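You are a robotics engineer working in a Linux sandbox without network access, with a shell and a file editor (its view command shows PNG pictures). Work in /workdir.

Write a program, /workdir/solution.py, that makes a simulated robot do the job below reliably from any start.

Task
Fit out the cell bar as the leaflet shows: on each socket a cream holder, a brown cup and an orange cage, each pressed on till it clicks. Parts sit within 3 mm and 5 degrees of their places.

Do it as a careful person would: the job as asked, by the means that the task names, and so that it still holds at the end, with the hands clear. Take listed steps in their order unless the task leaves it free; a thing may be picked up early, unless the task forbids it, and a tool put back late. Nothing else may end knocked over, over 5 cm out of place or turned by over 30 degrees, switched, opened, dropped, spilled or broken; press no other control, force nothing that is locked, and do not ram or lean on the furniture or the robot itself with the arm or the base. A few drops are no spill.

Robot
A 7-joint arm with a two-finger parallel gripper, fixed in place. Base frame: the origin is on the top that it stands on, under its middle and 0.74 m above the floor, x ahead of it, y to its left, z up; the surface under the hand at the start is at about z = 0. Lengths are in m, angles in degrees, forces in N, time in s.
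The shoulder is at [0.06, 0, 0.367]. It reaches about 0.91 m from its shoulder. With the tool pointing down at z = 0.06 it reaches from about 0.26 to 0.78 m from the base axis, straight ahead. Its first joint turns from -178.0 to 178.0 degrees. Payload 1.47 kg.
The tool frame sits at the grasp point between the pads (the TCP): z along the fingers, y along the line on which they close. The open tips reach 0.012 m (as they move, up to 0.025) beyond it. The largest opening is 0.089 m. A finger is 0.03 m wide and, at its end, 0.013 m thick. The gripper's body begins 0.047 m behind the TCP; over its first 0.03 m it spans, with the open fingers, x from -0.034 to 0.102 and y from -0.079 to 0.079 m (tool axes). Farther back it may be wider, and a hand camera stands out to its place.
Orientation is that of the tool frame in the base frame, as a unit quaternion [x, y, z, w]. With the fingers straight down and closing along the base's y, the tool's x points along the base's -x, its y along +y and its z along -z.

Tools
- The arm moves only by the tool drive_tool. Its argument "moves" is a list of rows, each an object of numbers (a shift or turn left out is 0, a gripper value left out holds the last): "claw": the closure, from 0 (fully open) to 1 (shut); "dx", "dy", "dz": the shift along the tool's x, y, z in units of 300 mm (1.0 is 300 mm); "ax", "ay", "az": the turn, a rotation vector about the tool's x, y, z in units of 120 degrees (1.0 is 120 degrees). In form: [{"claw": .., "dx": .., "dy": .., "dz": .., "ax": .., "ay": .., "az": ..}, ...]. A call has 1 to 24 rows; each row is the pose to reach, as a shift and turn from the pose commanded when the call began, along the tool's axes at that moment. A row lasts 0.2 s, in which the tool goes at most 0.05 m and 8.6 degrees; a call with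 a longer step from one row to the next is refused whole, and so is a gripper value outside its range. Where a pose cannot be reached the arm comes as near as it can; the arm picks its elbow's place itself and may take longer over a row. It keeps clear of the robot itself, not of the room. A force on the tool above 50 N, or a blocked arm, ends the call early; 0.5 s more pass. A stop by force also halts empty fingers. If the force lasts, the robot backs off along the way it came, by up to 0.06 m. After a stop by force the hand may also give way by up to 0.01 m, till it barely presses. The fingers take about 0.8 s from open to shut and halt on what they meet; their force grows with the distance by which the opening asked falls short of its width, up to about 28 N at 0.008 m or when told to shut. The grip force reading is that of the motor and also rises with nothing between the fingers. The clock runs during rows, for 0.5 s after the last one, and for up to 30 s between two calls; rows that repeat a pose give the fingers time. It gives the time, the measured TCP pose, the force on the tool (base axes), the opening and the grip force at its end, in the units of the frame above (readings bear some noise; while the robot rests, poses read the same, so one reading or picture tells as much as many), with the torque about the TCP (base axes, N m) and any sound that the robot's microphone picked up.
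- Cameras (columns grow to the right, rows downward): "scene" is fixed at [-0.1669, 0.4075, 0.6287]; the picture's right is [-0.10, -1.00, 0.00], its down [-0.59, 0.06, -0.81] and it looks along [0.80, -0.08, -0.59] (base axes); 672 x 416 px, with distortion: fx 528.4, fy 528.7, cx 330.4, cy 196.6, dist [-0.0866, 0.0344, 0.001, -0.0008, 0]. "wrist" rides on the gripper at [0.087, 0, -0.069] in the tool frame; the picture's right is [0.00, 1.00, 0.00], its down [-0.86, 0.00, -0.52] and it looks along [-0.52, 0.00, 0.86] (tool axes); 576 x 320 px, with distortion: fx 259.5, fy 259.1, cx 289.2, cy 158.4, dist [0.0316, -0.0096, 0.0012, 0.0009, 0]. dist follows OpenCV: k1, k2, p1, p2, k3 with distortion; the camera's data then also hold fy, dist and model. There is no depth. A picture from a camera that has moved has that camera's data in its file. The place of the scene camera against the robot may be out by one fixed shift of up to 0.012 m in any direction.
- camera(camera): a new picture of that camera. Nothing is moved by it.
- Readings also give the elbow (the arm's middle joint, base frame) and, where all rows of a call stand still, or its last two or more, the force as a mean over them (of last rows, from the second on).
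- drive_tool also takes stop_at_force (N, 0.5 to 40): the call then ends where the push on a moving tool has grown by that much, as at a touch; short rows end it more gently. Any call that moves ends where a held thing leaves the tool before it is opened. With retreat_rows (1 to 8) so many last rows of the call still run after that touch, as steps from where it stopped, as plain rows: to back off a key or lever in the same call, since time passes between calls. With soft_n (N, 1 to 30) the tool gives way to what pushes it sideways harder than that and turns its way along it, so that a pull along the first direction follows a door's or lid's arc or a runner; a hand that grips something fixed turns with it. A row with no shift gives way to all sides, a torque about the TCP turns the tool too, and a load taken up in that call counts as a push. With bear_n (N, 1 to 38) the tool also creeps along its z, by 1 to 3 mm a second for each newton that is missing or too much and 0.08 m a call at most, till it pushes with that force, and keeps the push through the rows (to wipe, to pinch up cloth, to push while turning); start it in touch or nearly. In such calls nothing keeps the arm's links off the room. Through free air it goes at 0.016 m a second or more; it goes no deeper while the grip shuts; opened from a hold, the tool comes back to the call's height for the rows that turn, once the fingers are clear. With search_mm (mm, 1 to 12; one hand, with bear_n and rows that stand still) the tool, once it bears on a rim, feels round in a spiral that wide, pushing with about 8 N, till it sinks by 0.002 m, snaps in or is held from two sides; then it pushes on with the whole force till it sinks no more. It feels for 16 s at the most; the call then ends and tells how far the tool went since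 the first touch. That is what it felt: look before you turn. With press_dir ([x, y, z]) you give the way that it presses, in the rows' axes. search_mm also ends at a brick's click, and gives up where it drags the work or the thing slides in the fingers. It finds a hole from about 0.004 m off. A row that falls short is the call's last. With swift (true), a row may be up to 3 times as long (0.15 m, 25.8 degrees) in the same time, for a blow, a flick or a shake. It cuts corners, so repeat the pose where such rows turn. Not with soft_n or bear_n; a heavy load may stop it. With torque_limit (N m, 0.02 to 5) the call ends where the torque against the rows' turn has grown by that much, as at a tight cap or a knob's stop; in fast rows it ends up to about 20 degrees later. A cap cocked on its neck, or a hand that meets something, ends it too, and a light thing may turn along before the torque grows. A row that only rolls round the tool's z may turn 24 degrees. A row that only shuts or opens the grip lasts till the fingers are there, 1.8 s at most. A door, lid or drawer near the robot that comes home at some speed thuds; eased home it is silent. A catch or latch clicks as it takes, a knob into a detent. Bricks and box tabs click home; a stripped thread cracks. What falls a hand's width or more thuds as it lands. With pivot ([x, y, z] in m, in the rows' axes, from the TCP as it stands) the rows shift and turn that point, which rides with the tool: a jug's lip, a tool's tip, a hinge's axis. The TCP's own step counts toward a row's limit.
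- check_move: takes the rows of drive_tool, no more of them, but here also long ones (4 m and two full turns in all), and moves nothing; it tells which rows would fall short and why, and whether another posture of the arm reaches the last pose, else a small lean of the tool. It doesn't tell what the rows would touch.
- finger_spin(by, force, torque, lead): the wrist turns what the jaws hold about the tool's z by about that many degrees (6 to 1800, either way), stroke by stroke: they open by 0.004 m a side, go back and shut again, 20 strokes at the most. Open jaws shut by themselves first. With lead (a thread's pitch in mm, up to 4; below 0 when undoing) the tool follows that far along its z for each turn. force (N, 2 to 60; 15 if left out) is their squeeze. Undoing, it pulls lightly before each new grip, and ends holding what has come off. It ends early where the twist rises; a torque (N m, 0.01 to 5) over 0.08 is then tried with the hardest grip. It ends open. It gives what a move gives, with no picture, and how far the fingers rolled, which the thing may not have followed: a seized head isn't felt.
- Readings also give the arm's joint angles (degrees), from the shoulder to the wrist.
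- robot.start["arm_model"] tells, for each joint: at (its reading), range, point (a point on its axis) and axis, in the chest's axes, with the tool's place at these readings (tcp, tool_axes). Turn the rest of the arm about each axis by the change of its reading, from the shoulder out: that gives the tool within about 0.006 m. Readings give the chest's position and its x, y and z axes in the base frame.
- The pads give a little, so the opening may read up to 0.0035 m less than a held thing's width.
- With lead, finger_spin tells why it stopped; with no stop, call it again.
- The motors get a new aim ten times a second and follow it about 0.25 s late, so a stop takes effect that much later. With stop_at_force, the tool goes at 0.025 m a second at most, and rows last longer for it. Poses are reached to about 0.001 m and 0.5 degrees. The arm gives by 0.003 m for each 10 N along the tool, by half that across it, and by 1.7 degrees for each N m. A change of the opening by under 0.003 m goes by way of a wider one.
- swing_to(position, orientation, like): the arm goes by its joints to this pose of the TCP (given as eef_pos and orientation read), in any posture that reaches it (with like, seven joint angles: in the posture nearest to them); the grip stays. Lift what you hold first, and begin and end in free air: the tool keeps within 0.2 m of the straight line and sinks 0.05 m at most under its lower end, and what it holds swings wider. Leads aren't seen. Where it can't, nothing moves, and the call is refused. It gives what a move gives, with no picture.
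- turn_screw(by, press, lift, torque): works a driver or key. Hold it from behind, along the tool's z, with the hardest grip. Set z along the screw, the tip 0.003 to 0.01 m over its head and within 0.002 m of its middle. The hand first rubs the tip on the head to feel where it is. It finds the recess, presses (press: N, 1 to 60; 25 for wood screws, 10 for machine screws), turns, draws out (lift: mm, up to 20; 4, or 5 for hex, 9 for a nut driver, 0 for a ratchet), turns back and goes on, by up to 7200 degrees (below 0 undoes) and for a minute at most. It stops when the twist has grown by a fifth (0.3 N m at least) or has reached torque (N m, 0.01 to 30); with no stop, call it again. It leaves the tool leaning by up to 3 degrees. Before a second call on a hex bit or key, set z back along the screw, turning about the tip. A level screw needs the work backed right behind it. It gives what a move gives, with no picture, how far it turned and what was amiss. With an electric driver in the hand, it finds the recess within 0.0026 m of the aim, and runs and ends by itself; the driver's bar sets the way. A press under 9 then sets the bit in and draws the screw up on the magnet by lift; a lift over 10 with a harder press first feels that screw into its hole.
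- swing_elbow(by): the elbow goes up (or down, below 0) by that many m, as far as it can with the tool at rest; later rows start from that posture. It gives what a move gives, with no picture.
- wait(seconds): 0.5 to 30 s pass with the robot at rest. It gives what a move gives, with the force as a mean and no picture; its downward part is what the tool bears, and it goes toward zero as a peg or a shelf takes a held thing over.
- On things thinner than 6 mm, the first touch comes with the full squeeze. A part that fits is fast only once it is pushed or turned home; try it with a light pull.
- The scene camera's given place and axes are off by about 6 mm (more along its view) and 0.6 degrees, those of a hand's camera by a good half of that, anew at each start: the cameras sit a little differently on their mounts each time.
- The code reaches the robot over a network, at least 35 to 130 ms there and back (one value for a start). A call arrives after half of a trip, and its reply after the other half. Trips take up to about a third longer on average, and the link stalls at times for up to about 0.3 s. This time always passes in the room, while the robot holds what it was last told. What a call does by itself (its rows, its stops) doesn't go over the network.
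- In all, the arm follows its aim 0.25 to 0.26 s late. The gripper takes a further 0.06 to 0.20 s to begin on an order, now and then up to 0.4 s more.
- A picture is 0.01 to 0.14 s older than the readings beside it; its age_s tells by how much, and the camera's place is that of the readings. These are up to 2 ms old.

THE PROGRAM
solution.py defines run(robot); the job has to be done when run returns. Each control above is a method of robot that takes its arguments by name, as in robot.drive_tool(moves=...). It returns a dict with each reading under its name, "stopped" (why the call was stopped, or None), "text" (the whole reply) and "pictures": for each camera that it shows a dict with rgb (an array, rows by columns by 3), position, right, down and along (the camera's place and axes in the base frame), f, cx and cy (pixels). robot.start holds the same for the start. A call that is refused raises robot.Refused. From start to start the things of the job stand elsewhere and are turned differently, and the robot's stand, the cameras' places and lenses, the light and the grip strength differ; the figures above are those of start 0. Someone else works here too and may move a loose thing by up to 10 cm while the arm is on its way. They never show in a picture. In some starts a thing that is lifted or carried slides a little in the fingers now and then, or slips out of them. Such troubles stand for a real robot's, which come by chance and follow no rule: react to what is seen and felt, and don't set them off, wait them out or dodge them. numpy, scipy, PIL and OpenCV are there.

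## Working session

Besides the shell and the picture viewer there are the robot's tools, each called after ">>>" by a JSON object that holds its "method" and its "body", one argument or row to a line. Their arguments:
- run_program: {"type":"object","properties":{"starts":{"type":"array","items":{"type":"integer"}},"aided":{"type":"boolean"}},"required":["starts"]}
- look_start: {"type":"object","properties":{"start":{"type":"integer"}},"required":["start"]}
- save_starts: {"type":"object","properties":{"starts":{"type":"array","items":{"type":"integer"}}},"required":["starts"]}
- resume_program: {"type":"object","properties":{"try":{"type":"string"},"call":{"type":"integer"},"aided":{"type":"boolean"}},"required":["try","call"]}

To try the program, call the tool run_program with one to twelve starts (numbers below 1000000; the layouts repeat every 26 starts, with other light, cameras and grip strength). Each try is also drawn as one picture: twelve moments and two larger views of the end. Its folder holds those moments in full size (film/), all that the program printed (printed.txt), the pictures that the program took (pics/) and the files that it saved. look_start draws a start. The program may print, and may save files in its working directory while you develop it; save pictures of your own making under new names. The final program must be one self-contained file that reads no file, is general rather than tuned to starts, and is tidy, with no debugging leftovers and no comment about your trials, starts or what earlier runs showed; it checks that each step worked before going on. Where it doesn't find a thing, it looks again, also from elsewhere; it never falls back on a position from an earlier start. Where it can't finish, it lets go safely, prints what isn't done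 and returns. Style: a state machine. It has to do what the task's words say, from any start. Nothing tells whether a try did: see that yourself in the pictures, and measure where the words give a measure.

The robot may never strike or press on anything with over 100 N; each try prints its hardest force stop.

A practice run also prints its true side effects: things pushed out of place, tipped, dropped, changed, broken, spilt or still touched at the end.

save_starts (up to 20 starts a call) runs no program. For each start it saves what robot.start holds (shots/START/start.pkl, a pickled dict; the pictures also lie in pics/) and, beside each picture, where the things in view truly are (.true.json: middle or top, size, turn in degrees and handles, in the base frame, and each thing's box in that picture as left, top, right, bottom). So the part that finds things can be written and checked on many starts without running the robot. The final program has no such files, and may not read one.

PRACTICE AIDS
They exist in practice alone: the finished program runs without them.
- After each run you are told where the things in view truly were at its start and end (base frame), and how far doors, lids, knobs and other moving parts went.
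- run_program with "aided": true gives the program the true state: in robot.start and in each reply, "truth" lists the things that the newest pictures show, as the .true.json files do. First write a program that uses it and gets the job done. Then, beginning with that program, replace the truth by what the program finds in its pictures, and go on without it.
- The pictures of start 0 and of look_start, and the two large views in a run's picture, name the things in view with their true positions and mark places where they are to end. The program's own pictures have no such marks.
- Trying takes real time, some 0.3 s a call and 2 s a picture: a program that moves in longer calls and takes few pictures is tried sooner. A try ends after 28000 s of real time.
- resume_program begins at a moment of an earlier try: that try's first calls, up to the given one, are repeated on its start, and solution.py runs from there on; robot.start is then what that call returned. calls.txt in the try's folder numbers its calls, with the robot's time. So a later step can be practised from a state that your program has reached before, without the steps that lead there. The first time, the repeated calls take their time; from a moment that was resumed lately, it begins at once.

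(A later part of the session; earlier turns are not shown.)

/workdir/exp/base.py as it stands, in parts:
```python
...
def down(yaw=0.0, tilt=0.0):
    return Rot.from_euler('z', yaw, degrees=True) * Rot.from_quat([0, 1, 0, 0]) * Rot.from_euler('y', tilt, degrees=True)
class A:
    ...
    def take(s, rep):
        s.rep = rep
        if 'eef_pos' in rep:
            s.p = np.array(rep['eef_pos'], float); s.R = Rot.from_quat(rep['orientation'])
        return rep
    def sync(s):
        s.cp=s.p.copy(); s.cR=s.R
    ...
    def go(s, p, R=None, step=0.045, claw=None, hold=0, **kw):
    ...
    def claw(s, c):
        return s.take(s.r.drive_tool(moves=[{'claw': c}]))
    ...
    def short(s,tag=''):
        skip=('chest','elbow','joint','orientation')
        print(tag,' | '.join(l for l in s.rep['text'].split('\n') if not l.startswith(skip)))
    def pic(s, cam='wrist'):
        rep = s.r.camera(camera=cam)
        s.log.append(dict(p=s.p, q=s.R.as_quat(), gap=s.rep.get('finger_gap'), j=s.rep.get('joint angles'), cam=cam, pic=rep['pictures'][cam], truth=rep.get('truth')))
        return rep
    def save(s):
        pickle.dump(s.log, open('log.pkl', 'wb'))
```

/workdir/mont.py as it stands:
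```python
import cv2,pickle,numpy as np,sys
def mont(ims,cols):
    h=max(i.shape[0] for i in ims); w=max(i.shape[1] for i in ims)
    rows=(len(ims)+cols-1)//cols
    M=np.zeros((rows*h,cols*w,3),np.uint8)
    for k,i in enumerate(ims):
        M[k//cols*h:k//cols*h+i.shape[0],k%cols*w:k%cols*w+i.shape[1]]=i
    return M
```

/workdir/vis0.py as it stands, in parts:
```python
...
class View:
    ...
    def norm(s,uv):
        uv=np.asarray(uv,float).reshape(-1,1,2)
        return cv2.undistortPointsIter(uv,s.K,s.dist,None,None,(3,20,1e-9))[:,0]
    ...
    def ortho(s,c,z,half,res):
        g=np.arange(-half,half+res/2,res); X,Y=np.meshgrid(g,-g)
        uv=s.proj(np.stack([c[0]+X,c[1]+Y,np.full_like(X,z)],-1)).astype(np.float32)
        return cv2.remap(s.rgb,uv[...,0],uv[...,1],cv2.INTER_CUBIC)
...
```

```bash
cd /workdir; head -75 runs/005_start0/printed.txt | cut -c1-260; python3 -c "
from mont import *
L=pickle.load(open('runs/005_start0/log.pkl','rb'))
cv2.imwrite('v/a.png',mont([cv2.resize(l['pic']['rgb'][110:320,190:390,::-1],None,fx=1.4,fy=1.4,interpolation=cv2.INTER_CUBIC) for l in L],7))"
```

```text
swing t: 2.4 | eef_pos: [0.4116, 0.3502, 0.1497] | force: [-0.4, -0.1, 0.5] | wrist_torque: [0.02, 0.0, 0.01] | finger_gap: 0.0888 | grasp_force: 0.0
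err mm [-0.4 -0.3 -0.3] deg [ 0.08  0.08 -0.16] j [43.3, 20.5, 1.6, 122.3, -0.6, 37.2, -44.6]
fine 3 [ 0.3 -0.4  0.6]
grip t: 11.1 | eef_pos: [0.4111, 0.35, 0.0282] | force: [0.8, 0.2, -0.2] | mean force: [0.06, -0.2, 0.01] | wrist_torque: [0.01, -0.01, 0.0] | finger_gap: 0.0188 | grasp_force: 27.7
lift t: 12.8 | eef_pos: [0.4133, 0.3501, 0.1688] | force: [0.8, -0.5, 0.4] | wrist_torque: [-0.04, -0.03, 0.0] | finger_gap: 0.0188 | grasp_force: 27.8
[([0.413, 0.351, 0.149], 0)]
fine 1 [ 0.3 -0.1  0.8]
  46.3 46.6 [ 0.4 -0.2] [0.11, 0.11, -0.53] ['finger_gap: 0.0188']
  45.3 45.5 [ 1.1 -1.4] [0.15, 0.03, 0.11] ['finger_gap: 0.0188']
  44.3 44.5 [ 1.2 -1.4] [0.13, -0.04, 0.23] ['finger_gap: 0.0188']
  43.3 43.2 [ 1.3 -1.4] [0.42, 0.16, -0.1] ['finger_gap: 0.0188']
  42.3 43.0 [ 1.4 -0.9] [-0.49, -0.06, 0.87] ['finger_gap: 0.0188']
  41.3 43.0 [ 1.5 -0.8] [-0.33, -0.19, 2.34] ['finger_gap: 0.0188']
  40.3 42.9 [ 1.9 -0.6] [-0.95, -0.7, 4.63] ['finger_gap: 0.0188']
  39.3 42.7 [ 2.3 -0.7] [-1.14, -0.23, 6.01] ['finger_gap: 0.0188']
  38.3 42.7 [ 2.5 -0.7] [-0.61, -0.42, 7.61] ['finger_gap: 0.0188']
  37.3 42.7 [ 3.1 -0.4] [-1.76, -2.25, 10.13] ['finger_gap: 0.0188']
  36.3 42.7 [3.4 0. ] [-0.57, -1.07, 10.65] ['finger_gap: 0.0188']
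  35.3 42.4 [3.6 0.2] [-0.96, -0.44, 12.33] ['finger_gap: 0.0188']
  34.3 42.3 [3.8 0.4] [-0.69, -0.45, 13.54] ['finger_gap: 0.0188']
  33.3 42.0 [4.1 0.7] [-1.03, -1.16, 15.31] ['finger_gap: 0.0188']
  32.3 41.8 [4.8 1.5] [-1.47, -1.35, 17.32] ['finger_gap: 0.0188']
  31.3 41.7 [5.3 1.9] [-1.16, -0.47, 17.09] ['finger_gap: 0.0188']
  30.3 41.7 [5.4 1.7] [-0.4, 0.35, 18.23] ['finger_gap: 0.0188']
  29.3 41.6 [6. 2.] [-1.02, 0.19, 20.0] ['finger_gap: 0.0188']
  28.3 41.1 [6.5 2.5] [-0.31, -0.26, 21.59] ['finger_gap: 0.0188']
  27.3 40.5 [7.2 3. ] [-0.67, -0.06, 22.0] ['finger_gap: 0.0188']
[([0.498, 0.278, 0.05], 4)]
open t: 43.3 | eef_pos: [0.497, 0.2767, 0.0689] | force: [-0.4, 0.5, -0.7] | mean force: [0.16, 0.07, 0.4] | wrist_torque: [-0.01, -0.05, 0.03] | finger_gap: 0.0354 | grasp_force: 0.0
[([0.51, 0.284, 0.038], 100)]
fine 2 [ 0.2  0.  -0.4]
grip t: 53.2 | eef_pos: [0.4683, 0.358, 0.0316] | force: [0.0, -0.2, -0.2] | mean force: [-0.19, -0.29, -0.02] | wrist_torque: [-0.02, 0.0, 0.0] | finger_gap: 0.012 | grasp_force: 28.1
lift t: 54.9 | eef_pos: [0.4671, 0.3587, 0.1703] | force: [-0.2, -0.4, 0.4] | wrist_torque: [0.0, 0.01, 0.01] | finger_gap: 0.012 | grasp_force: 27.9
[([0.467, 0.359, 0.146], 0)]
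fine 3 [ 0.6 -0.1 -0.5]
  56.3 56.0 [-0.5  0.1] [0.3, 0.01, -0.22] ['finger_gap: 0.012']
  55.3 56.1 [0.6 0.9] [-0.06, -0.01, -0.04] ['finger_gap: 0.012']
  54.3 55.2 [0.6 0. ] [-0.35, -0.3, -0.19] ['finger_gap: 0.012']
  53.3 53.9 [ 0.5 -0.1] [-0.2, -0.04, -0.22] ['finger_gap: 0.012']
  52.3 52.8 [0.7 0.1] [-0.11, -0.11, 0.0] ['finger_gap: 0.012']
  51.3 52.1 [-0.6 -0.2] [-0.52, 0.3, -0.2] ['finger_gap: 0.012']
  50.3 50.9 [-0.4  1.1] [0.16, -0.27, 0.04] ['finger_gap: 0.012']
  49.3 49.8 [-0.6  1. ] [0.27, -0.45, -0.18] ['finger_gap: 0.012']
  48.3 48.4 [-0.7  1.1] [0.17, 0.18, 0.07] ['finger_gap: 0.012']
  47.3 46.4 [-0.8  0. ] [-0.02, -0.07, 0.15] ['finger_gap: 0.012']
  46.3 46.5 [-0.8  0. ] [-0.1, -0.3, 0.03] ['finger_gap: 0.012']
  45.3 45.1 [-0.4  0.2] [0.27, -0.26, -0.08] ['finger_gap: 0.012']
  44.3 43.8 [-0.8  0.2] [0.17, 0.13, 0.22] ['finger_gap: 0.012']
  43.3 43.8 [-0.9  0.2] [-0.09, 0.23, 0.23] ['finger_gap: 0.012']
  42.3 42.9 [-0.1  0.7] [-0.23, -0.01, 0.5] ['finger_gap: 0.012']
  41.3 42.8 [0.1 0.8] [-0.86, -0.43, 4.61] ['finger_gap: 0.012']
  40.3 42.7 [0.2 1. ] [-1.82, -0.87, 6.26] ['finger_gap: 0.012']
  39.3 42.7 [0.5 1. ] [-2.4, -0.16, 8.0] ['finger_gap: 0.012']
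  38.3 42.7 [0.6 1.1] [-2.08, -0.77, 9.16] ['finger_gap: 0.012']
  37.3 42.6 [1.3 1.4] [-1.58, -0.66, 9.27] ['finger_gap: 0.012']
  36.3 42.6 [1.6 1.5] [-2.75, -1.53, 11.41] ['finger_gap: 0.012']
  35.3 42.6 [1.7 1.5] [-3.66, -1.95, 13.43] ['finger_gap: 0.012']
  34.3 42.6 [1.9 1.7] [-2.75, -2.38, 14.96] ['finger_gap: 0.012']
  33.3 42.6 [2.2 1.8] [-2.88, -1.41, 15.75] ['finger_gap: 0.012']
  32.3 42.5 [2.5 2.2] [-3.21, -2.1, 18.02] ['finger_gap: 0.012']
  31.3 42.4 [2.8 2.5] [-3.58, -2.44, 19.54] ['finger_gap: 0.012']
  30.3 42.0 [3.3 2.9] [-4.08, -2.66, 20.99] ['finger_gap: 0.012']
  29.3 41.7 [3.5 3.2] [-2.59, -1.73, 21.59] ['finger_gap: 0.012']
  28.3 41.4 [3.8 3.6] [-2.67, -1.76, 21.98] ['finger_gap: 0.012']
  27.3 40.9 [4.1 3.9] [-3.02, -0.22, 22.77] ['finger_gap: 0.012']
[([0.495, 0.278, 0.05], 4)]
open t: 101.3 | eef_pos: [0.4937, 0.2774, 0.0728] | force: [-0.3, 0.7, -0.1] | mean force: [-0.05, -0.2, -0.08] | wrist_torque: [-0.02, -0.02, -0.02] | finger_gap: 0.0266 | grasp_force: 0.0
[]
fine 2 [-0.2  0.2 -0.1]
grip t: 109.7 | eef_pos: [0.4017, 0.225, 0.0698] | force: [0.3, 0.2, 0.6] | mean force: [0.01, -0.07, 0.22] | wrist_torque: [0.01, 0.01, -0.02] | finger_gap: 0.0267 | grasp_force: 28.3
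lift t: 111.0 | eef_pos: [0.4012, 0.2246, 0.1696] | force: [0.2, 0.0, 0.8] | wrist_torque: [0.01, 0.04, -0.02] | finger_gap: 0.0267 | grasp_force: 28.1
[([0.402, 0.225, 0.134], 0)]
fine 1 [-0.1  0.2 -0.6]
  52.5 53.0 [-0.6  0.3] [0.28, 0.06, -0.18] ['finger_gap: 0.0267']
  51.5 52.1 [-0.4  0.1] [0.13, -0.04, -0.31] ['finger_gap: 0.0267']
```

View /workdir/v/a.png

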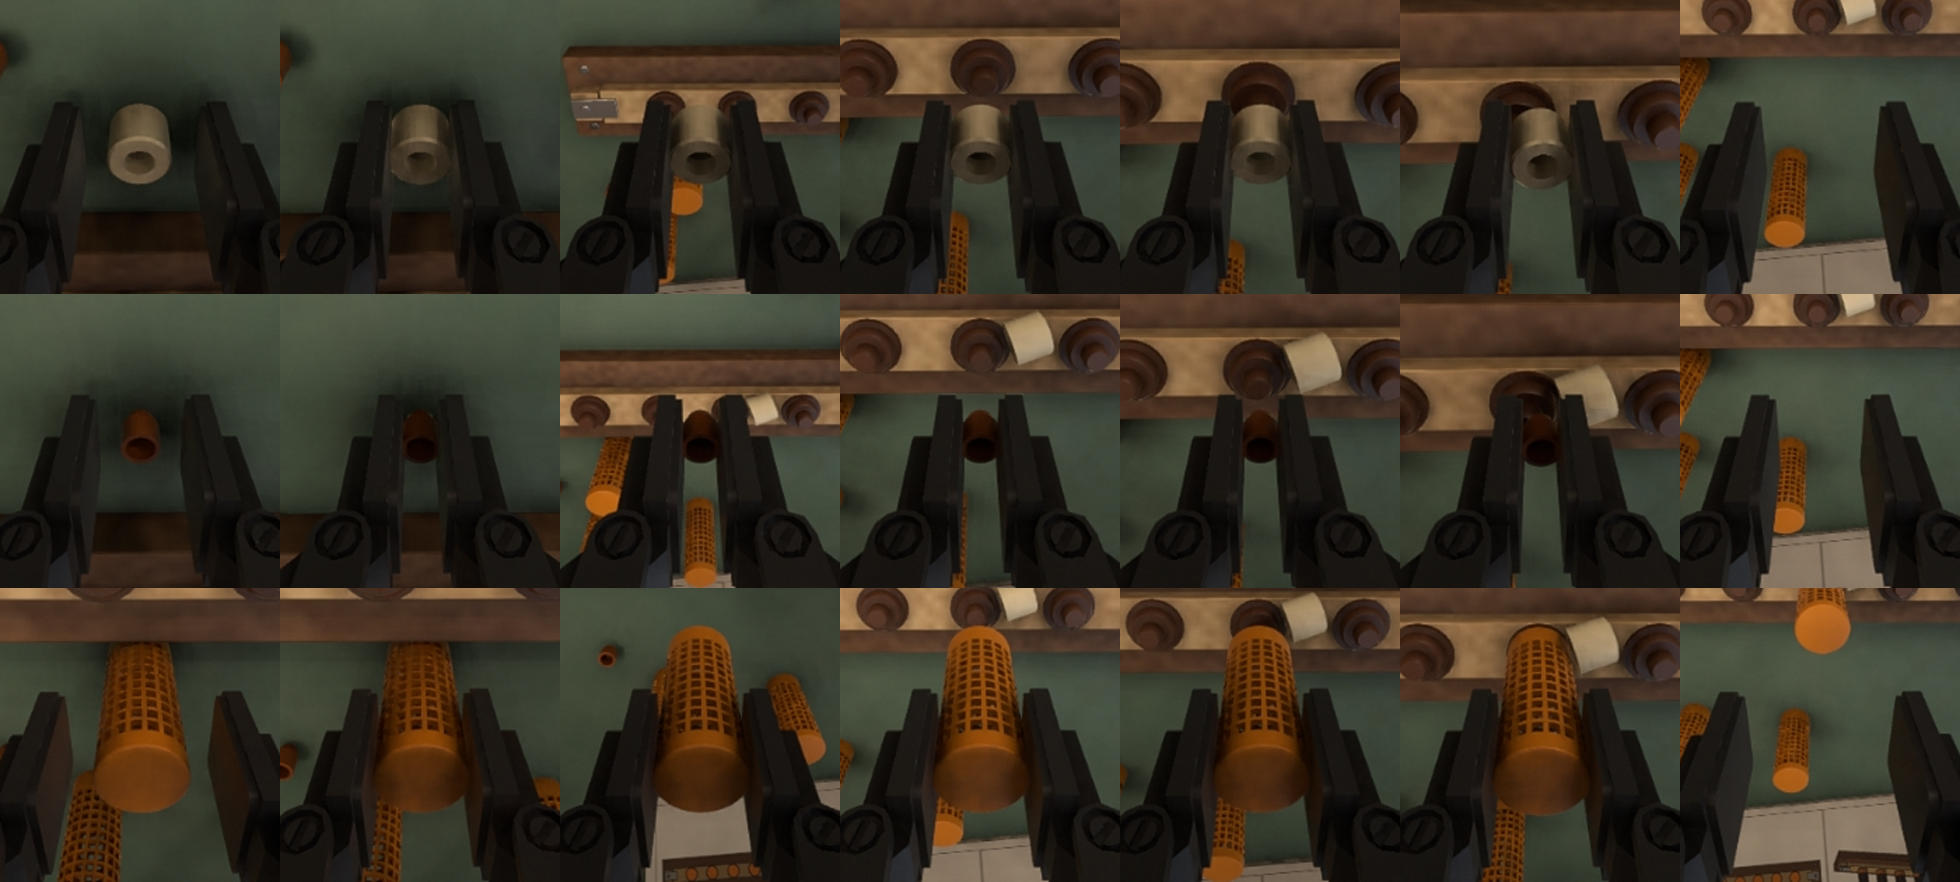

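```bash
cd /workdir; cat > exp/e4.py <<'E'
def fine(a, p, tol=.0004, n=3):
    for k in range(n):
        e = np.asarray(p) - a.p
        if np.linalg.norm(e[:2]) < tol and abs(e[2])<.001: break
        a.go(a.cp + e+[0,0,.006]); a.go(a.cp-[0,0,.006],step=.003, hold=1)
    print('fine', k, np.round((a.p - p) * 1e3, 1))
def tr(a,name,xy):
    rep=a.pic()
    return [(t['centre'],t['tilt']) for t in rep['truth'] if t['name']==name and np.hypot(*(np.array(t['centre'][:2])-xy))<.03]
def swing(a,p,R):
    az=np.degrees(np.arctan2(p[1],p[0]-.06)); 
    a.take(a.r.swing_to(position=list(p),orientation=list(R.as_quat()),like=[az,20,0,125,0,35,az-90]))
    a.cp=np.array(p); a.cR=R
def run(robot):
    a = A(robot)
    S=np.array([[0.3899,0.2739],[0.4401,0.274],[0.4904,0.274],[0.5407,0.274],[0.5909,0.274]])
    R=down(-90)
    offs=np.array([[0,0],[1.5,0],[0,-3]])*1e-3
    for name,xys,zg,top,c in (('cup holder',[(.412,.3505),(.31,.398),(.545,.3795)],.0275,.043,.62),('cell cup',[(.468,.358),(.37,.38),(.585,.393)],.032,.051,.7),('queen cage',[(.402,.225),(.468,.134),(.639,.41)],.075,.061,.5)):
      for i,xy in enumerate(xys):
        swing(a,(*xy,.17),R); a.claw(c)
        a.go((*xy,zg+.02)); a.go((*xy,zg),step=.005); fine(a,(*xy,zg))
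        a.claw(1); z=a.p[2]
        a.go((*xy,.18))
        s=S[2+i]; t=s+offs[i]
        swing(a,(*t,.18),R); z0=z+top+.003
        a.go((*t,z0+.01)); a.go((*t,z0),step=.003); fine(a,(*t,z0))
        rep=a.take(robot.drive_tool(moves=[{}]*24,bear_n=10,search_mm=4)); a.short(name); print('   rel',np.round((a.p-[*s,z])*1e3,1)); a.sync()
        print(tr(a,name,s))
        a.go(a.cp+[0,0,.003],step=.001,hold=2); a.short('pull'); print('   rel',np.round((a.p-[*s,z])*1e3,1));
        a.go(a.cp-[0,0,.003],step=.001)
        a.claw(c); a.go((*s,.17)); print(tr(a,name,s))
    a.save()
E
cat exp/base.py exp/e4.py > solution.py
```

```text
(no output)
```

>>> {"method": "run_program", "body": {
  "starts": [0],
  "aided": true
}}

```text
start 0: the program ran to its end; ended at 258 s after 190 calls; force stops 0; side effects: none; picture: runs/006_start0/film.png
truly, at the start (base frame, m): cup holder middle [0.545, 0.38, 0.008], turned -24.0 degrees; cell cup middle [0.585, 0.393, 0.008], turned 147.0 degrees; queen cage middle [0.468, 0.134, 0.034], turned 178.0 degrees; cup holder middle [0.549, 0.428, 0.008], turned -23.0 degrees; cell cup middle [0.586, 0.333, 0.008], turned -85.0 degrees; queen cage middle [0.639, 0.41, 0.034], turned 154.0 degrees; cup holder middle [0.708, 0.154, 0.008], turned 67.0 degrees; cell cup middle [0.37, 0.38, 0.008], turned -106.0 degrees; queen cage middle [0.709, 0.233, 0.034], turned -163.0 degrees; cup holder middle [0.412, 0.351, 0.008], turned 153.0 degrees; cell cup middle [0.337, 0.17, 0.008], turned 132.0 degrees; queen cage middle [0.402, 0.225, 0.034], turned -94.0 degrees; cup holder middle [0.31, 0.398, 0.008], turned -125.0 degrees; cell cup middle [0.468, 0.358, 0.008], turned 25.0 degrees; queen cage middle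 [0.38, 0.141, 0.034], turned -126.0 degrees
truly, at the end (base frame, m): queen cage middle [0.54, 0.275, 0.065], turned 178.0 degrees; cup holder middle [0.549, 0.428, 0.008], turned -23.0 degrees; cell cup middle [0.586, 0.333, 0.008], turned -85.0 degrees; queen cage middle [0.59, 0.275, 0.065], turned 154.0 degrees; cup holder middle [0.708, 0.154, 0.008], turned 67.0 degrees; queen cage middle [0.709, 0.233, 0.034], turned -163.0 degrees; cell cup middle [0.337, 0.17, 0.008], turned 132.0 degrees; queen cage middle [0.49, 0.275, 0.065], turned -94.0 degrees; cell cup middle [0.49, 0.275, 0.054], turned 25.0 degrees; queen cage middle [0.38, 0.141, 0.034], turned -126.0 degrees; cell bar leaflet middle [0.573, -0.059, 0.133], turned -172.0 degrees
s now the measured one
   rel [-1.2  0.7 46.5]
[([0.59, 0.275, 0.054], 0)]
pull t: 165.5 | eef_pos: [0.5897, 0.2747, 0.0807] | force: [0.4, -1.1, 0.4] | mean force: [0.03, -0.08, -0.1] | wrist_torque: [-0.02, -0.02, 0.03] | finger_gap: 0.0115 | grasp_force: 28.3 | heard: pop
   rel [-1.2  0.7 49.4]
[([0.59, 0.275, 0.054], 0)]
fine 2 [ 0.2 -0.1  0.1]
fine 0 [0.3 0.  0.5]
queen cage t: 188.6 | eef_pos: [0.49, 0.275, 0.1056] | force: [-0.1, -0.1, 0.9] | mean force: [-0.99, -0.1, 2.4] | wrist_torque: [0.03, -0.04, 0.04] | finger_gap: 0.0268 | grasp_force: 27.9 | the tool went since the first touch: [-0.0003, 0.0003, -0.0007] | heard: snap | stopped in row 16: it sank and bears again, or is held from two sides; the commanded pose is now the measured one
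   rel [-0.4  1.  30.5]
[([0.49, 0.275, 0.065], 0)]
pull t: 190.5 | eef_pos: [0.4899, 0.275, 0.1056] | force: [2.8, 0.9, -6.4] | mean force: [2.4, 1.17, -6.84] | wrist_torque: [0.05, -0.08, -0.01] | finger_gap: 0.0268 | grasp_force: 28.1
   rel [-0.5  1.  30.5]
[([0.49, 0.275, 0.065], 0)]
fine 0 [ 0.1  0.  -0.6]
fine 1 [-0.1 -0.1 -0.6]
queen cage t: 215.7 | eef_pos: [0.5398, 0.2749, 0.1047] | force: [1.4, 0.4, 0.3] | mean force: [-0.6, -0.06, 5.53] | wrist_torque: [-0.04, 0.11, 0.01] | finger_gap: 0.0269 | grasp_force: 27.9 | the tool went since the first touch: [-0.0027, 0.0007, -0.0216] | heard: snap | stopped in row 24: it sank and bears again, or is held from two sides; the commanded pose is now the measured one
   rel [-0.9  0.9 30.2]
[([0.54, 0.275, 0.065], 0)]
pull t: 217.6 | eef_pos: [0.5398, 0.2749, 0.1047] | force: [3.2, 1.7, -5.7] | mean force: [3.59, 1.95, -5.62] | wrist_torque: [0.02, -0.02, 0.05] | finger_gap: 0.0269 | grasp_force: 27.5
   rel [-0.9  0.9 30.2]
[([0.54, 0.275, 0.065], 0)]
fine 2 [0.9 0.  0.7]
fine 2 [-0.4  0.4  0. ]
queen cage t: 252.3 | eef_pos: [0.59, 0.2728, 0.1063] | force: [-0.1, 0.5, 0.2] | mean force: [-0.84, -0.04, 2.21] | wrist_torque: [0.01, -0.06, 0.0] | finger_gap: 0.0268 | grasp_force: 28.4 | the tool went since the first touch: [-0.0003, 0.0004, -0.0006] | heard: snap | stopped in row 16: it sank and bears again, or is held from two sides; the commanded pose is now the measured one
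   rel [-0.9 -1.2 30.4]
[([0.59, 0.275, 0.065], 0)]
pull t: 254.2 | eef_pos: [0.5898, 0.2728, 0.1063] | force: [2.9, 1.7, -5.3] | mean force: [3.07, 1.59, -6.42] | wrist_torque: [0.03, -0.18, -0.03] | finger_gap: 0.0268 | grasp_force: 28.1
   rel [-1.1 -1.2 30.4]
[([0.59, 0.275, 0.065], 0)]
```

```bash
cd /workdir; head -42 runs/006_start0/printed.txt | sed 's/wrist_torque[^|]*|//; s/eef_pos[^|]*|//; s/; the commanded pose.*//; s/| force[^|]*//' | cut -c1-300; grep -c . runs/006_start0/calls.txt; python3 -c "
from mont import *
L=pickle.load(open('runs/006_start0/log.pkl','rb'))
cv2.imwrite('v/a.png',mont([cv2.resize(l['pic']['rgb'][(100 if k%2==0 else 30):(310 if k%2==0 else 240),190:390,::-1],None,fx=1.4,fy=1.4,interpolation=cv2.INTER_CUBIC) for k,l in enumerate(L)],6))"
```

```text
fine 2 [ 0.  -0.6 -0.7]
fine 0 [-0.2  0.1 -0.2]
cup holder t: 21.8 |  force: [-0.6, 0.3, -0.5] | mean force: [-1.6, -0.66, 5.53] |  finger_gap: 0.019 | grasp_force: 27.9 | the tool went since the first touch: [0.0, -0.0002, -0.0039] | heard: snap | stopped in row 13: it sank and bears again, or is held from two sides
   rel [-0.2 -0.1 36. ]
[([0.49, 0.275, 0.044], 0)]
pull t: 23.7 |  force: [2.9, 1.8, -6.2] | mean force: [2.46, 1.72, -6.87] |  finger_gap: 0.019 | grasp_force: 27.9
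   rel [-0.3 -0.1 36.2]
[([0.49, 0.275, 0.044], 0)]
fine 0 [-0.3  0.1  0.2]
fine 1 [-0.1 -0.3  0.6]
cup holder t: 48.6 |  force: [2.0, 0.2, -0.5] | mean force: [-0.13, -0.74, 6.97] |  finger_gap: 0.0184 | grasp_force: 27.9 | the tool went since the first touch: [-0.0032, 0.0007, -0.0067] | heard: snap | stopped in row 24: it sank and bears again, or is held from two sides
   rel [-0.8  0.6 35.9]
[([0.54, 0.275, 0.044], 1)]
pull t: 50.5 |  force: [3.1, 1.7, -5.1] | mean force: [3.29, 1.63, -6.97] |  finger_gap: 0.0184 | grasp_force: 28.2
   rel [-1.   0.7 36.7]
[([0.54, 0.275, 0.045], 1)]
fine 0 [-0.1 -0.3  0.3]
fine 2 [ 0.3  0.1 -0.8]
cup holder t: 76.0 |  force: [-0.4, -0.2, 0.8] | mean force: [-0.05, -0.66, 7.09] |  finger_gap: 0.0186 | grasp_force: 27.8 | the tool went since the first touch: [-0.0022, 0.0029, -0.0068] | heard: snap | stopped in row 24: it sank and bears again, or is held from two sides
   rel [-1.   0.6 35.8]
[([0.59, 0.275, 0.044], 1)]
pull t: 77.9 |  force: [2.9, 0.7, -4.8] | mean force: [3.17, 0.5, -6.26] |  finger_gap: 0.0186 | grasp_force: 27.6
   rel [-1.   0.6 35.9]
[([0.59, 0.275, 0.044], 1)]
fine 2 [0.4 1.1 0.5]
fine 1 [ 0.  -0.3  0.2]
cell cup t: 106.7 |  force: [0.2, -0.5, 1.1] | mean force: [-0.76, 0.35, 6.39] |  finger_gap: 0.0118 | grasp_force: 27.7 | the tool went since the first touch: [-0.0013, 0.0021, -0.0048] | heard: snap | stopped in row 16: it sank and bears again, or is held from two sides
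   rel [-0.5  1.6 46.5]
[([0.49, 0.275, 0.054], 1)]
pull t: 108.5 |  force: [-0.1, 0.3, -0.2] | mean force: [-0.24, 0.1, -0.01] |  finger_gap: 0.0118 | grasp_force: 28.1 | heard: pop
   rel [-0.1  2.  49.4]
[([0.49, 0.275, 0.054], 0)]
fine 0 [0.  0.2 0. ]
fine 0 [ 0.  -0.1  0.3]
cell cup t: 130.5 |  force: [0.4, 0.1, 1.1] | mean force: [-0.47, -0.19, 7.17] |  finger_gap: 0.0117 | grasp_force: 27.6 | the tool went since the first touch: [-0.0037, 0.0008, -0.0049] | heard: snap | stopped in row 24: it sank and bears again, or is held from two sides
   rel [-0.6  1.5 46.6]
[([0.54, 0.275, 0.054], 1)]
pull t: 132.4 |  force: [0.3, 0.8, 0.1] | mean force: [0.77, 0.74, -1.89] |  finger_gap: 0.0117 | grasp_force: 27.9 | heard: pop
   rel [-0.4  1.6 49. ]
[([0.54, 0.275, 0.055], 0)]
fine 1 [-0.1 -0.3 -0.6]
fine 2 [ 0.6 -1.   0.8]
190
```

View /workdir/v/a.png

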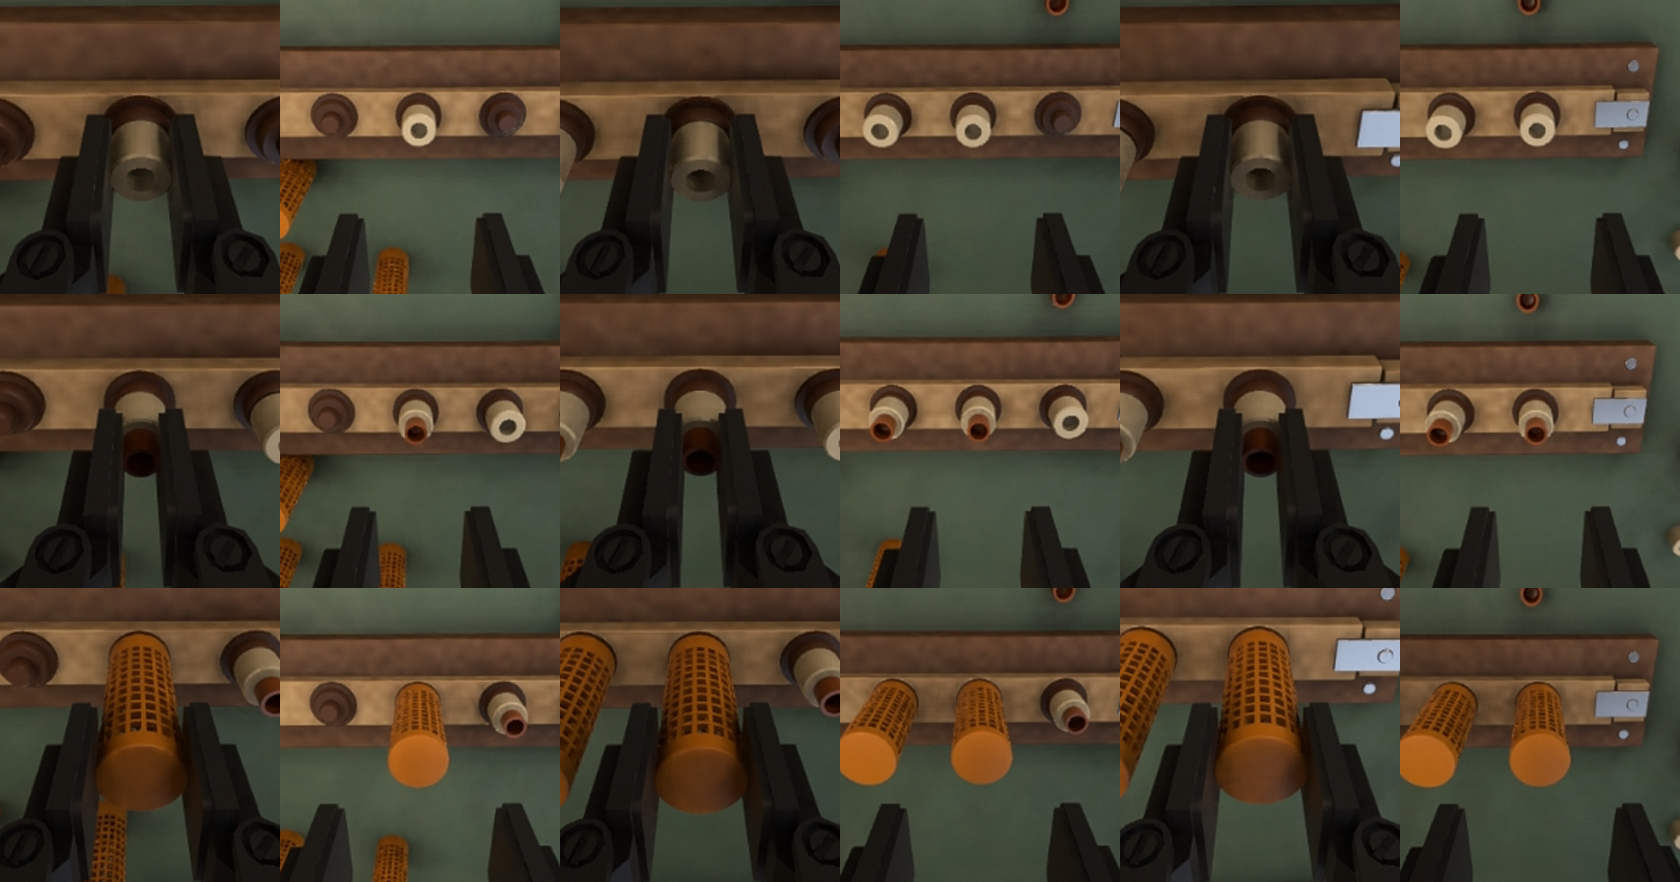

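```bash
cd /workdir; cat > t1.py <<'E'
from vis0 import *
from mont import mont
import json
ims=[]
for s in (5,7,15,16,2,3):
    d=pickle.load(open(f'shots/{s}/start.pkl','rb'))
    v=View(d['pictures']['scene'])
    o=v.ortho((0.05,0),.1,.3,.001)
    o=(255*(np.clip(o,0,255)/255)**.6).astype(np.uint8)[:,:,::-1].copy()
    for g in np.arange(-.2,.36,.05):
        x=int(round((g-.05+.3)/.001)); cv2.line(o,(x,0),(x,600),(0,255,255) if abs(g)<1e-6 else (90,90,0),1); cv2.putText(o,'%.2f'%g,(x,12),0,.35,(0,255,255))
    for g in np.arange(-.3,.31,.05):
        y=int(round((.3-g)/.001)); cv2.line(o,(0,y),(600,y),(0,255,255) if abs(g)<1e-6 else (90,90,0),1); cv2.putText(o,'%.2f'%g,(0,y),0,.35,(0,255,255))
    for t in json.load(open(f'shots/{s}/pics/000_scene.true.json'))['things']:
        c=t['centre']; cv2.circle(o,(int((c[0]+.25)*1e3),int((.3-c[1])*1e3)),int(t['size'][0]*500),(255,0,255),2)
    cv2.putText(o,str(s),(560,590),0,.8,(0,255,255),2)
    ims.append(o)
cv2.imwrite('v/a.png',mont(ims,3))
for s in range(26):
    T=json.load(open(f'shots/{s}/pics/000_scene.true.json'))['things']+json.load(open(f'shots/{s}/pics/000_wrist.true.json'))['things']
    A={ (t['name'],tuple(t['centre'])):t for t in T}.values()
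    P=[t for t in A if 'leaflet' not in t['name']]; Lf=[t for t in A if 'leaflet' in t['name']]
    P.sort(key=lambda t:np.hypot(t['centre'][0]-.06,t['centre'][1]))
    f=lambda t:'%s(%.3f,%.3f|%.3f)'%(t['name'].split()[1],*t['centre'][:2],np.hypot(t['centre'][0]-.06,t['centre'][1]))
    msg=''
    if Lf:
        l=Lf[0]; a=np.radians(l['yaw']); n=np.array([np.sin(a),-np.cos(a)])
        q=np.array([t['centre'][:2] for t in P])-l['centre'][:2]
        msg='leaf yaw %d dmin %.3f'%(l['yaw'],(q@n).min()-.193/2)
    print(s,f(P[0]),f(P[1]),f(P[-1]),msg)
E
python3 t1.py
```

```text
0 cup(0.337,0.170|0.325) cage(0.380,0.141|0.350) cage(0.639,0.410|0.709) 
1 cage(0.347,0.165|0.331) cage(0.477,0.176|0.453) holder(0.727,0.408|0.782) leaf yaw -166 dmin 0.076
2 cup(0.193,0.110|0.173) cup(0.270,0.049|0.216) cup(0.542,-0.171|0.511) leaf yaw -180 dmin 0.049
3 holder(0.095,-0.194|0.197) cage(0.201,-0.211|0.254) cup(0.263,-0.711|0.739) leaf yaw 89 dmin 0.077
4 cage(0.249,0.183|0.263) holder(0.323,0.211|0.337) holder(0.734,0.254|0.720) leaf yaw -171 dmin 0.074
5 cage(0.174,0.016|0.115) cage(0.167,-0.045|0.116) cup(0.617,-0.003|0.557) leaf yaw 170 dmin 0.064
6 holder(0.202,0.215|0.258) cup(0.304,0.115|0.270) cage(0.702,0.346|0.729) leaf yaw -179 dmin 0.102
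7 cup(0.160,0.036|0.106) holder(0.175,0.252|0.277) cup(0.669,0.092|0.616) leaf yaw -166 dmin 0.055
8 cage(0.317,0.112|0.280) holder(0.264,0.205|0.289) cage(0.617,0.411|0.692) leaf yaw 176 dmin 0.054
9 cage(0.215,0.063|0.167) cup(0.320,-0.041|0.263) holder(0.677,0.205|0.650) 
10 cage(0.300,-0.013|0.240) cup(0.328,-0.067|0.276) cage(0.661,0.063|0.604) leaf yaw -180 dmin 0.050
11 holder(0.202,-0.179|0.228) cage(0.293,0.003|0.233) cage(0.649,-0.054|0.591) 
12 cage(0.202,0.095|0.171) holder(0.219,0.158|0.224) cage(0.721,0.135|0.675) 
13 cup(0.202,-0.001|0.142) cage(0.208,0.115|0.187) holder(0.692,0.144|0.648) 
14 cage(0.223,0.003|0.163) cup(0.277,0.015|0.218) holder(0.687,0.163|0.648) leaf yaw 170 dmin 0.059
15 cage(0.169,-0.010|0.109) cage(0.207,-0.113|0.185) holder(0.576,0.112|0.528) 
16 cup(0.208,0.015|0.149) cup(0.097,-0.150|0.154) cage(0.593,-0.052|0.536) 
17 cup(0.209,-0.109|0.185) cage(0.221,-0.176|0.239) cup(0.662,0.039|0.603) leaf yaw -169 dmin 0.082
18 cage(0.211,-0.040|0.156) cup(0.201,0.102|0.174) cup(0.696,0.082|0.641) leaf yaw -175 dmin 0.062
19 holder(0.093,0.296|0.298) cup(0.145,0.367|0.377) cage(0.344,0.731|0.784) leaf yaw -125 dmin 0.053
20 holder(0.265,0.067|0.216) holder(0.308,0.040|0.251) cage(0.633,-0.123|0.586) leaf yaw 168 dmin 0.048
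21 cage(0.277,0.157|0.268) holder(0.331,0.183|0.327) cup(0.801,0.370|0.828) 
22 holder(0.251,-0.169|0.255) cup(0.326,-0.001|0.266) holder(0.677,-0.119|0.628) 
23 holder(0.292,0.101|0.253) cage(0.278,-0.135|0.256) cage(0.612,0.136|0.569) leaf yaw -171 dmin 0.071
24 cup(0.202,-0.035|0.146) cage(0.199,0.134|0.193) cage(0.600,0.179|0.569) leaf yaw 173 dmin 0.049
25 cup(0.274,-0.106|0.239) cage(0.249,-0.147|0.239) cage(0.640,0.077|0.585) 
```

View /workdir/v/a.png

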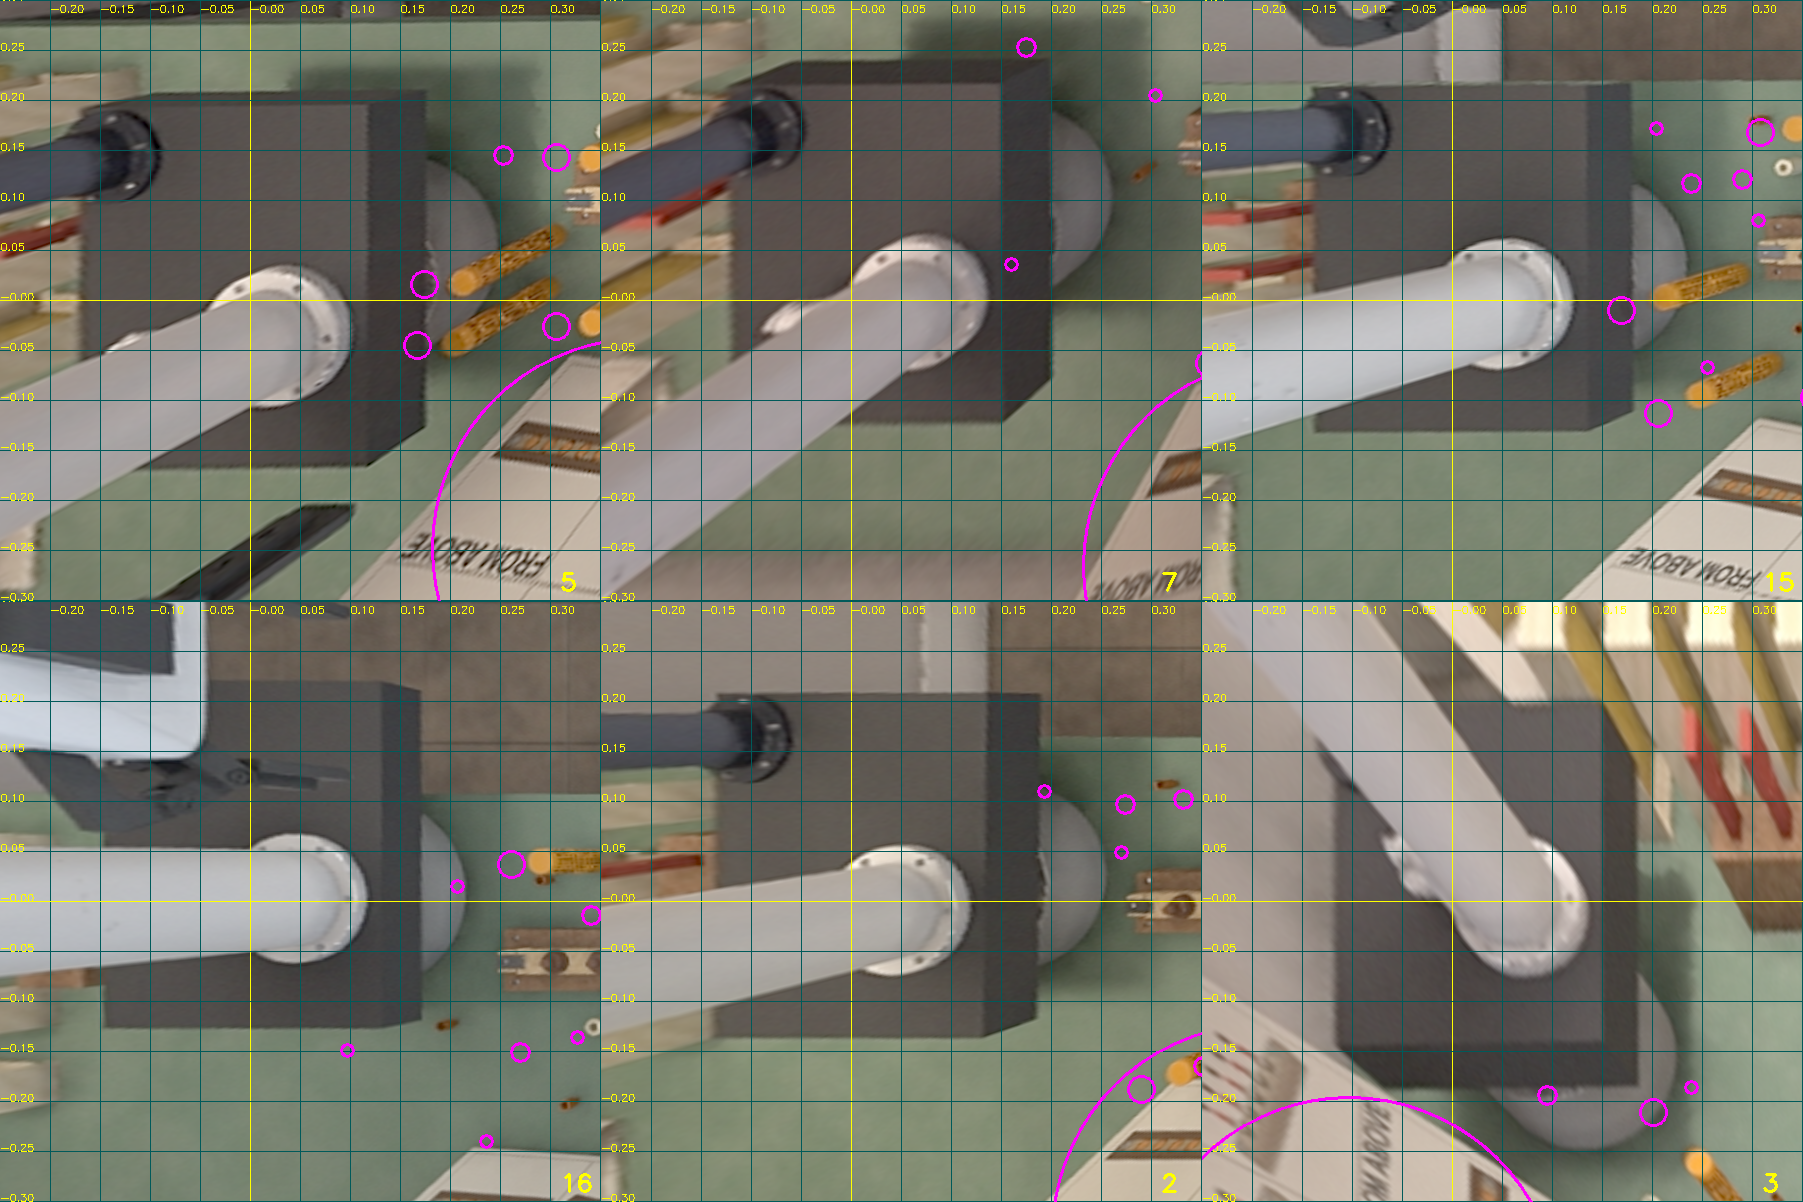

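```bash
cd /workdir; cat > t2.py <<'E'
from vis0 import *
from mont import mont
ims=[]
for s in (0,6,7,9,21,24):
    d=pickle.load(open(f'shots/{s}/start.pkl','rb'))
    for cam in ('scene','wrist'):
        rgb=cv2.GaussianBlur(d['pictures'][cam]['rgb'].astype(np.float32),(0,0),.6)+4
        lg=np.log(rgb); a=lg[...,0]-lg[...,1]; b=lg[...,2]-lg[...,1]
        g=(a+b<-.22)&(a<-.03)&(b<0)
        ref=np.median(lg[g],0); print(s,cam,np.exp(ref).round(),g.mean().round(2),end=' | ')
        n=lg-ref; a=n[...,0]-n[...,1]; b=n[...,2]-n[...,1]
        if cam=='scene':
            o=np.dstack([128+b*200,128+n[...,1]*100,60+a*200]).clip(0,255).astype(np.uint8)
            ims.append(o)
cv2.imwrite('v/a.png',mont(ims,3))
for s in range(26):
    d=pickle.load(open(f'shots/{s}/start.pkl','rb'))
    out=[]
    for cam in ('scene','wrist'):
        rgb=cv2.GaussianBlur(d['pictures'][cam]['rgb'].astype(np.float32),(0,0),.6)+4
        lg=np.log(rgb); a=lg[...,0]-lg[...,1]; b=lg[...,2]-lg[...,1]
        g=(a+b<-.22)&(a<-.03)&(b<0)
        out+= [np.median(a[g]),np.median(b[g]),np.percentile(a[g],2),np.percentile(a[g],98),np.median(rgb[g][:,1])]
    print(s,np.round(out,2))
E
python3 t2.py | tail -26
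```

```text
0 scene [79. 88. 70.] 0.26 | 0 wrist [72. 82. 65.] 0.35 | 6 scene [78. 92. 79.] 0.2 | 6 wrist [68. 80. 67.] 0.29 | 7 scene [83. 90. 74.] 0.24 | 7 wrist [70. 82. 69.] 0.26 | 9 scene [69. 83. 70.] 0.35 | 9 wrist [69. 83. 72.] 0.26 | 21 scene [ 94. 110.  89.] 0.31 | 21 wrist [ 95. 107.  87.] 0.44 | 24 scene [78. 86. 61.] 0.27 | 24 wrist [85. 95. 74.] 0.33 | 0 [-0.1  -0.24 -0.15 -0.05 88.2  -0.11 -0.24 -0.17 -0.07 81.75]
1 [ -0.13  -0.2   -0.16  -0.06  97.91  -0.11  -0.23  -0.16  -0.06 102.87]
2 [ -0.13  -0.27  -0.17  -0.07  92.38  -0.14  -0.2   -0.18  -0.08 107.81]
3 [ -0.12  -0.19  -0.15  -0.07 110.7   -0.1   -0.26  -0.14  -0.06  98.42]
4 [ -0.1   -0.22  -0.13  -0.05 108.16  -0.19  -0.18  -0.23  -0.1   95.67]
5 [-0.12 -0.21 -0.16 -0.06 87.97 -0.14 -0.17 -0.18 -0.09 91.86]
6 [-0.16 -0.17 -0.2  -0.1  91.78 -0.14 -0.18 -0.19 -0.08 79.86]
7 [-0.08 -0.21 -0.12 -0.04 90.36 -0.15 -0.18 -0.19 -0.09 81.66]
8 [-0.15 -0.19 -0.19 -0.09 80.28 -0.14 -0.17 -0.17 -0.09 86.31]
9 [-0.2  -0.16 -0.23 -0.12 83.46 -0.19 -0.14 -0.22 -0.11 83.22]
10 [ -0.13  -0.2   -0.17  -0.07  90.27  -0.12  -0.19  -0.16  -0.07 102.21]
11 [ -0.18  -0.16  -0.22  -0.11 105.93  -0.14  -0.2   -0.17  -0.08 118.21]
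12 [-0.13 -0.24 -0.16 -0.07 92.05 -0.14 -0.25 -0.18 -0.08 97.22]
13 [-0.1  -0.25 -0.13 -0.05 83.8  -0.13 -0.19 -0.17 -0.08 91.06]
14 [-0.19 -0.19 -0.24 -0.1  86.74 -0.12 -0.23 -0.17 -0.06 89.47]
15 [ -0.17  -0.19  -0.2   -0.08 101.25  -0.1   -0.19  -0.14  -0.05 111.66]
16 [-0.18 -0.19 -0.22 -0.1  85.23 -0.2  -0.15 -0.23 -0.11 92.  ]
17 [-0.18 -0.14 -0.22 -0.12 85.52 -0.12 -0.19 -0.16 -0.07 90.02]
18 [-0.13 -0.2  -0.16 -0.07 92.61 -0.15 -0.21 -0.19 -0.09 86.11]
19 [-0.13 -0.23 -0.18 -0.08 96.8  -0.13 -0.21 -0.17 -0.08 90.13]
20 [-0.11 -0.25 -0.15 -0.05 68.45 -0.11 -0.19 -0.14 -0.07 78.47]
21 [ -0.16  -0.21  -0.2   -0.1  110.47  -0.11  -0.22  -0.16  -0.07 107.08]
22 [-0.12 -0.21 -0.17 -0.06 77.42 -0.14 -0.2  -0.2  -0.08 81.51]
23 [-0.14 -0.18 -0.18 -0.08 86.43 -0.08 -0.2  -0.12 -0.04 96.58]
24 [-0.09 -0.33 -0.13 -0.05 85.86 -0.1  -0.25 -0.14 -0.06 94.6 ]
25 [ -0.15  -0.23  -0.19  -0.07  74.78  -0.15  -0.19  -0.19  -0.08 101.59]
```

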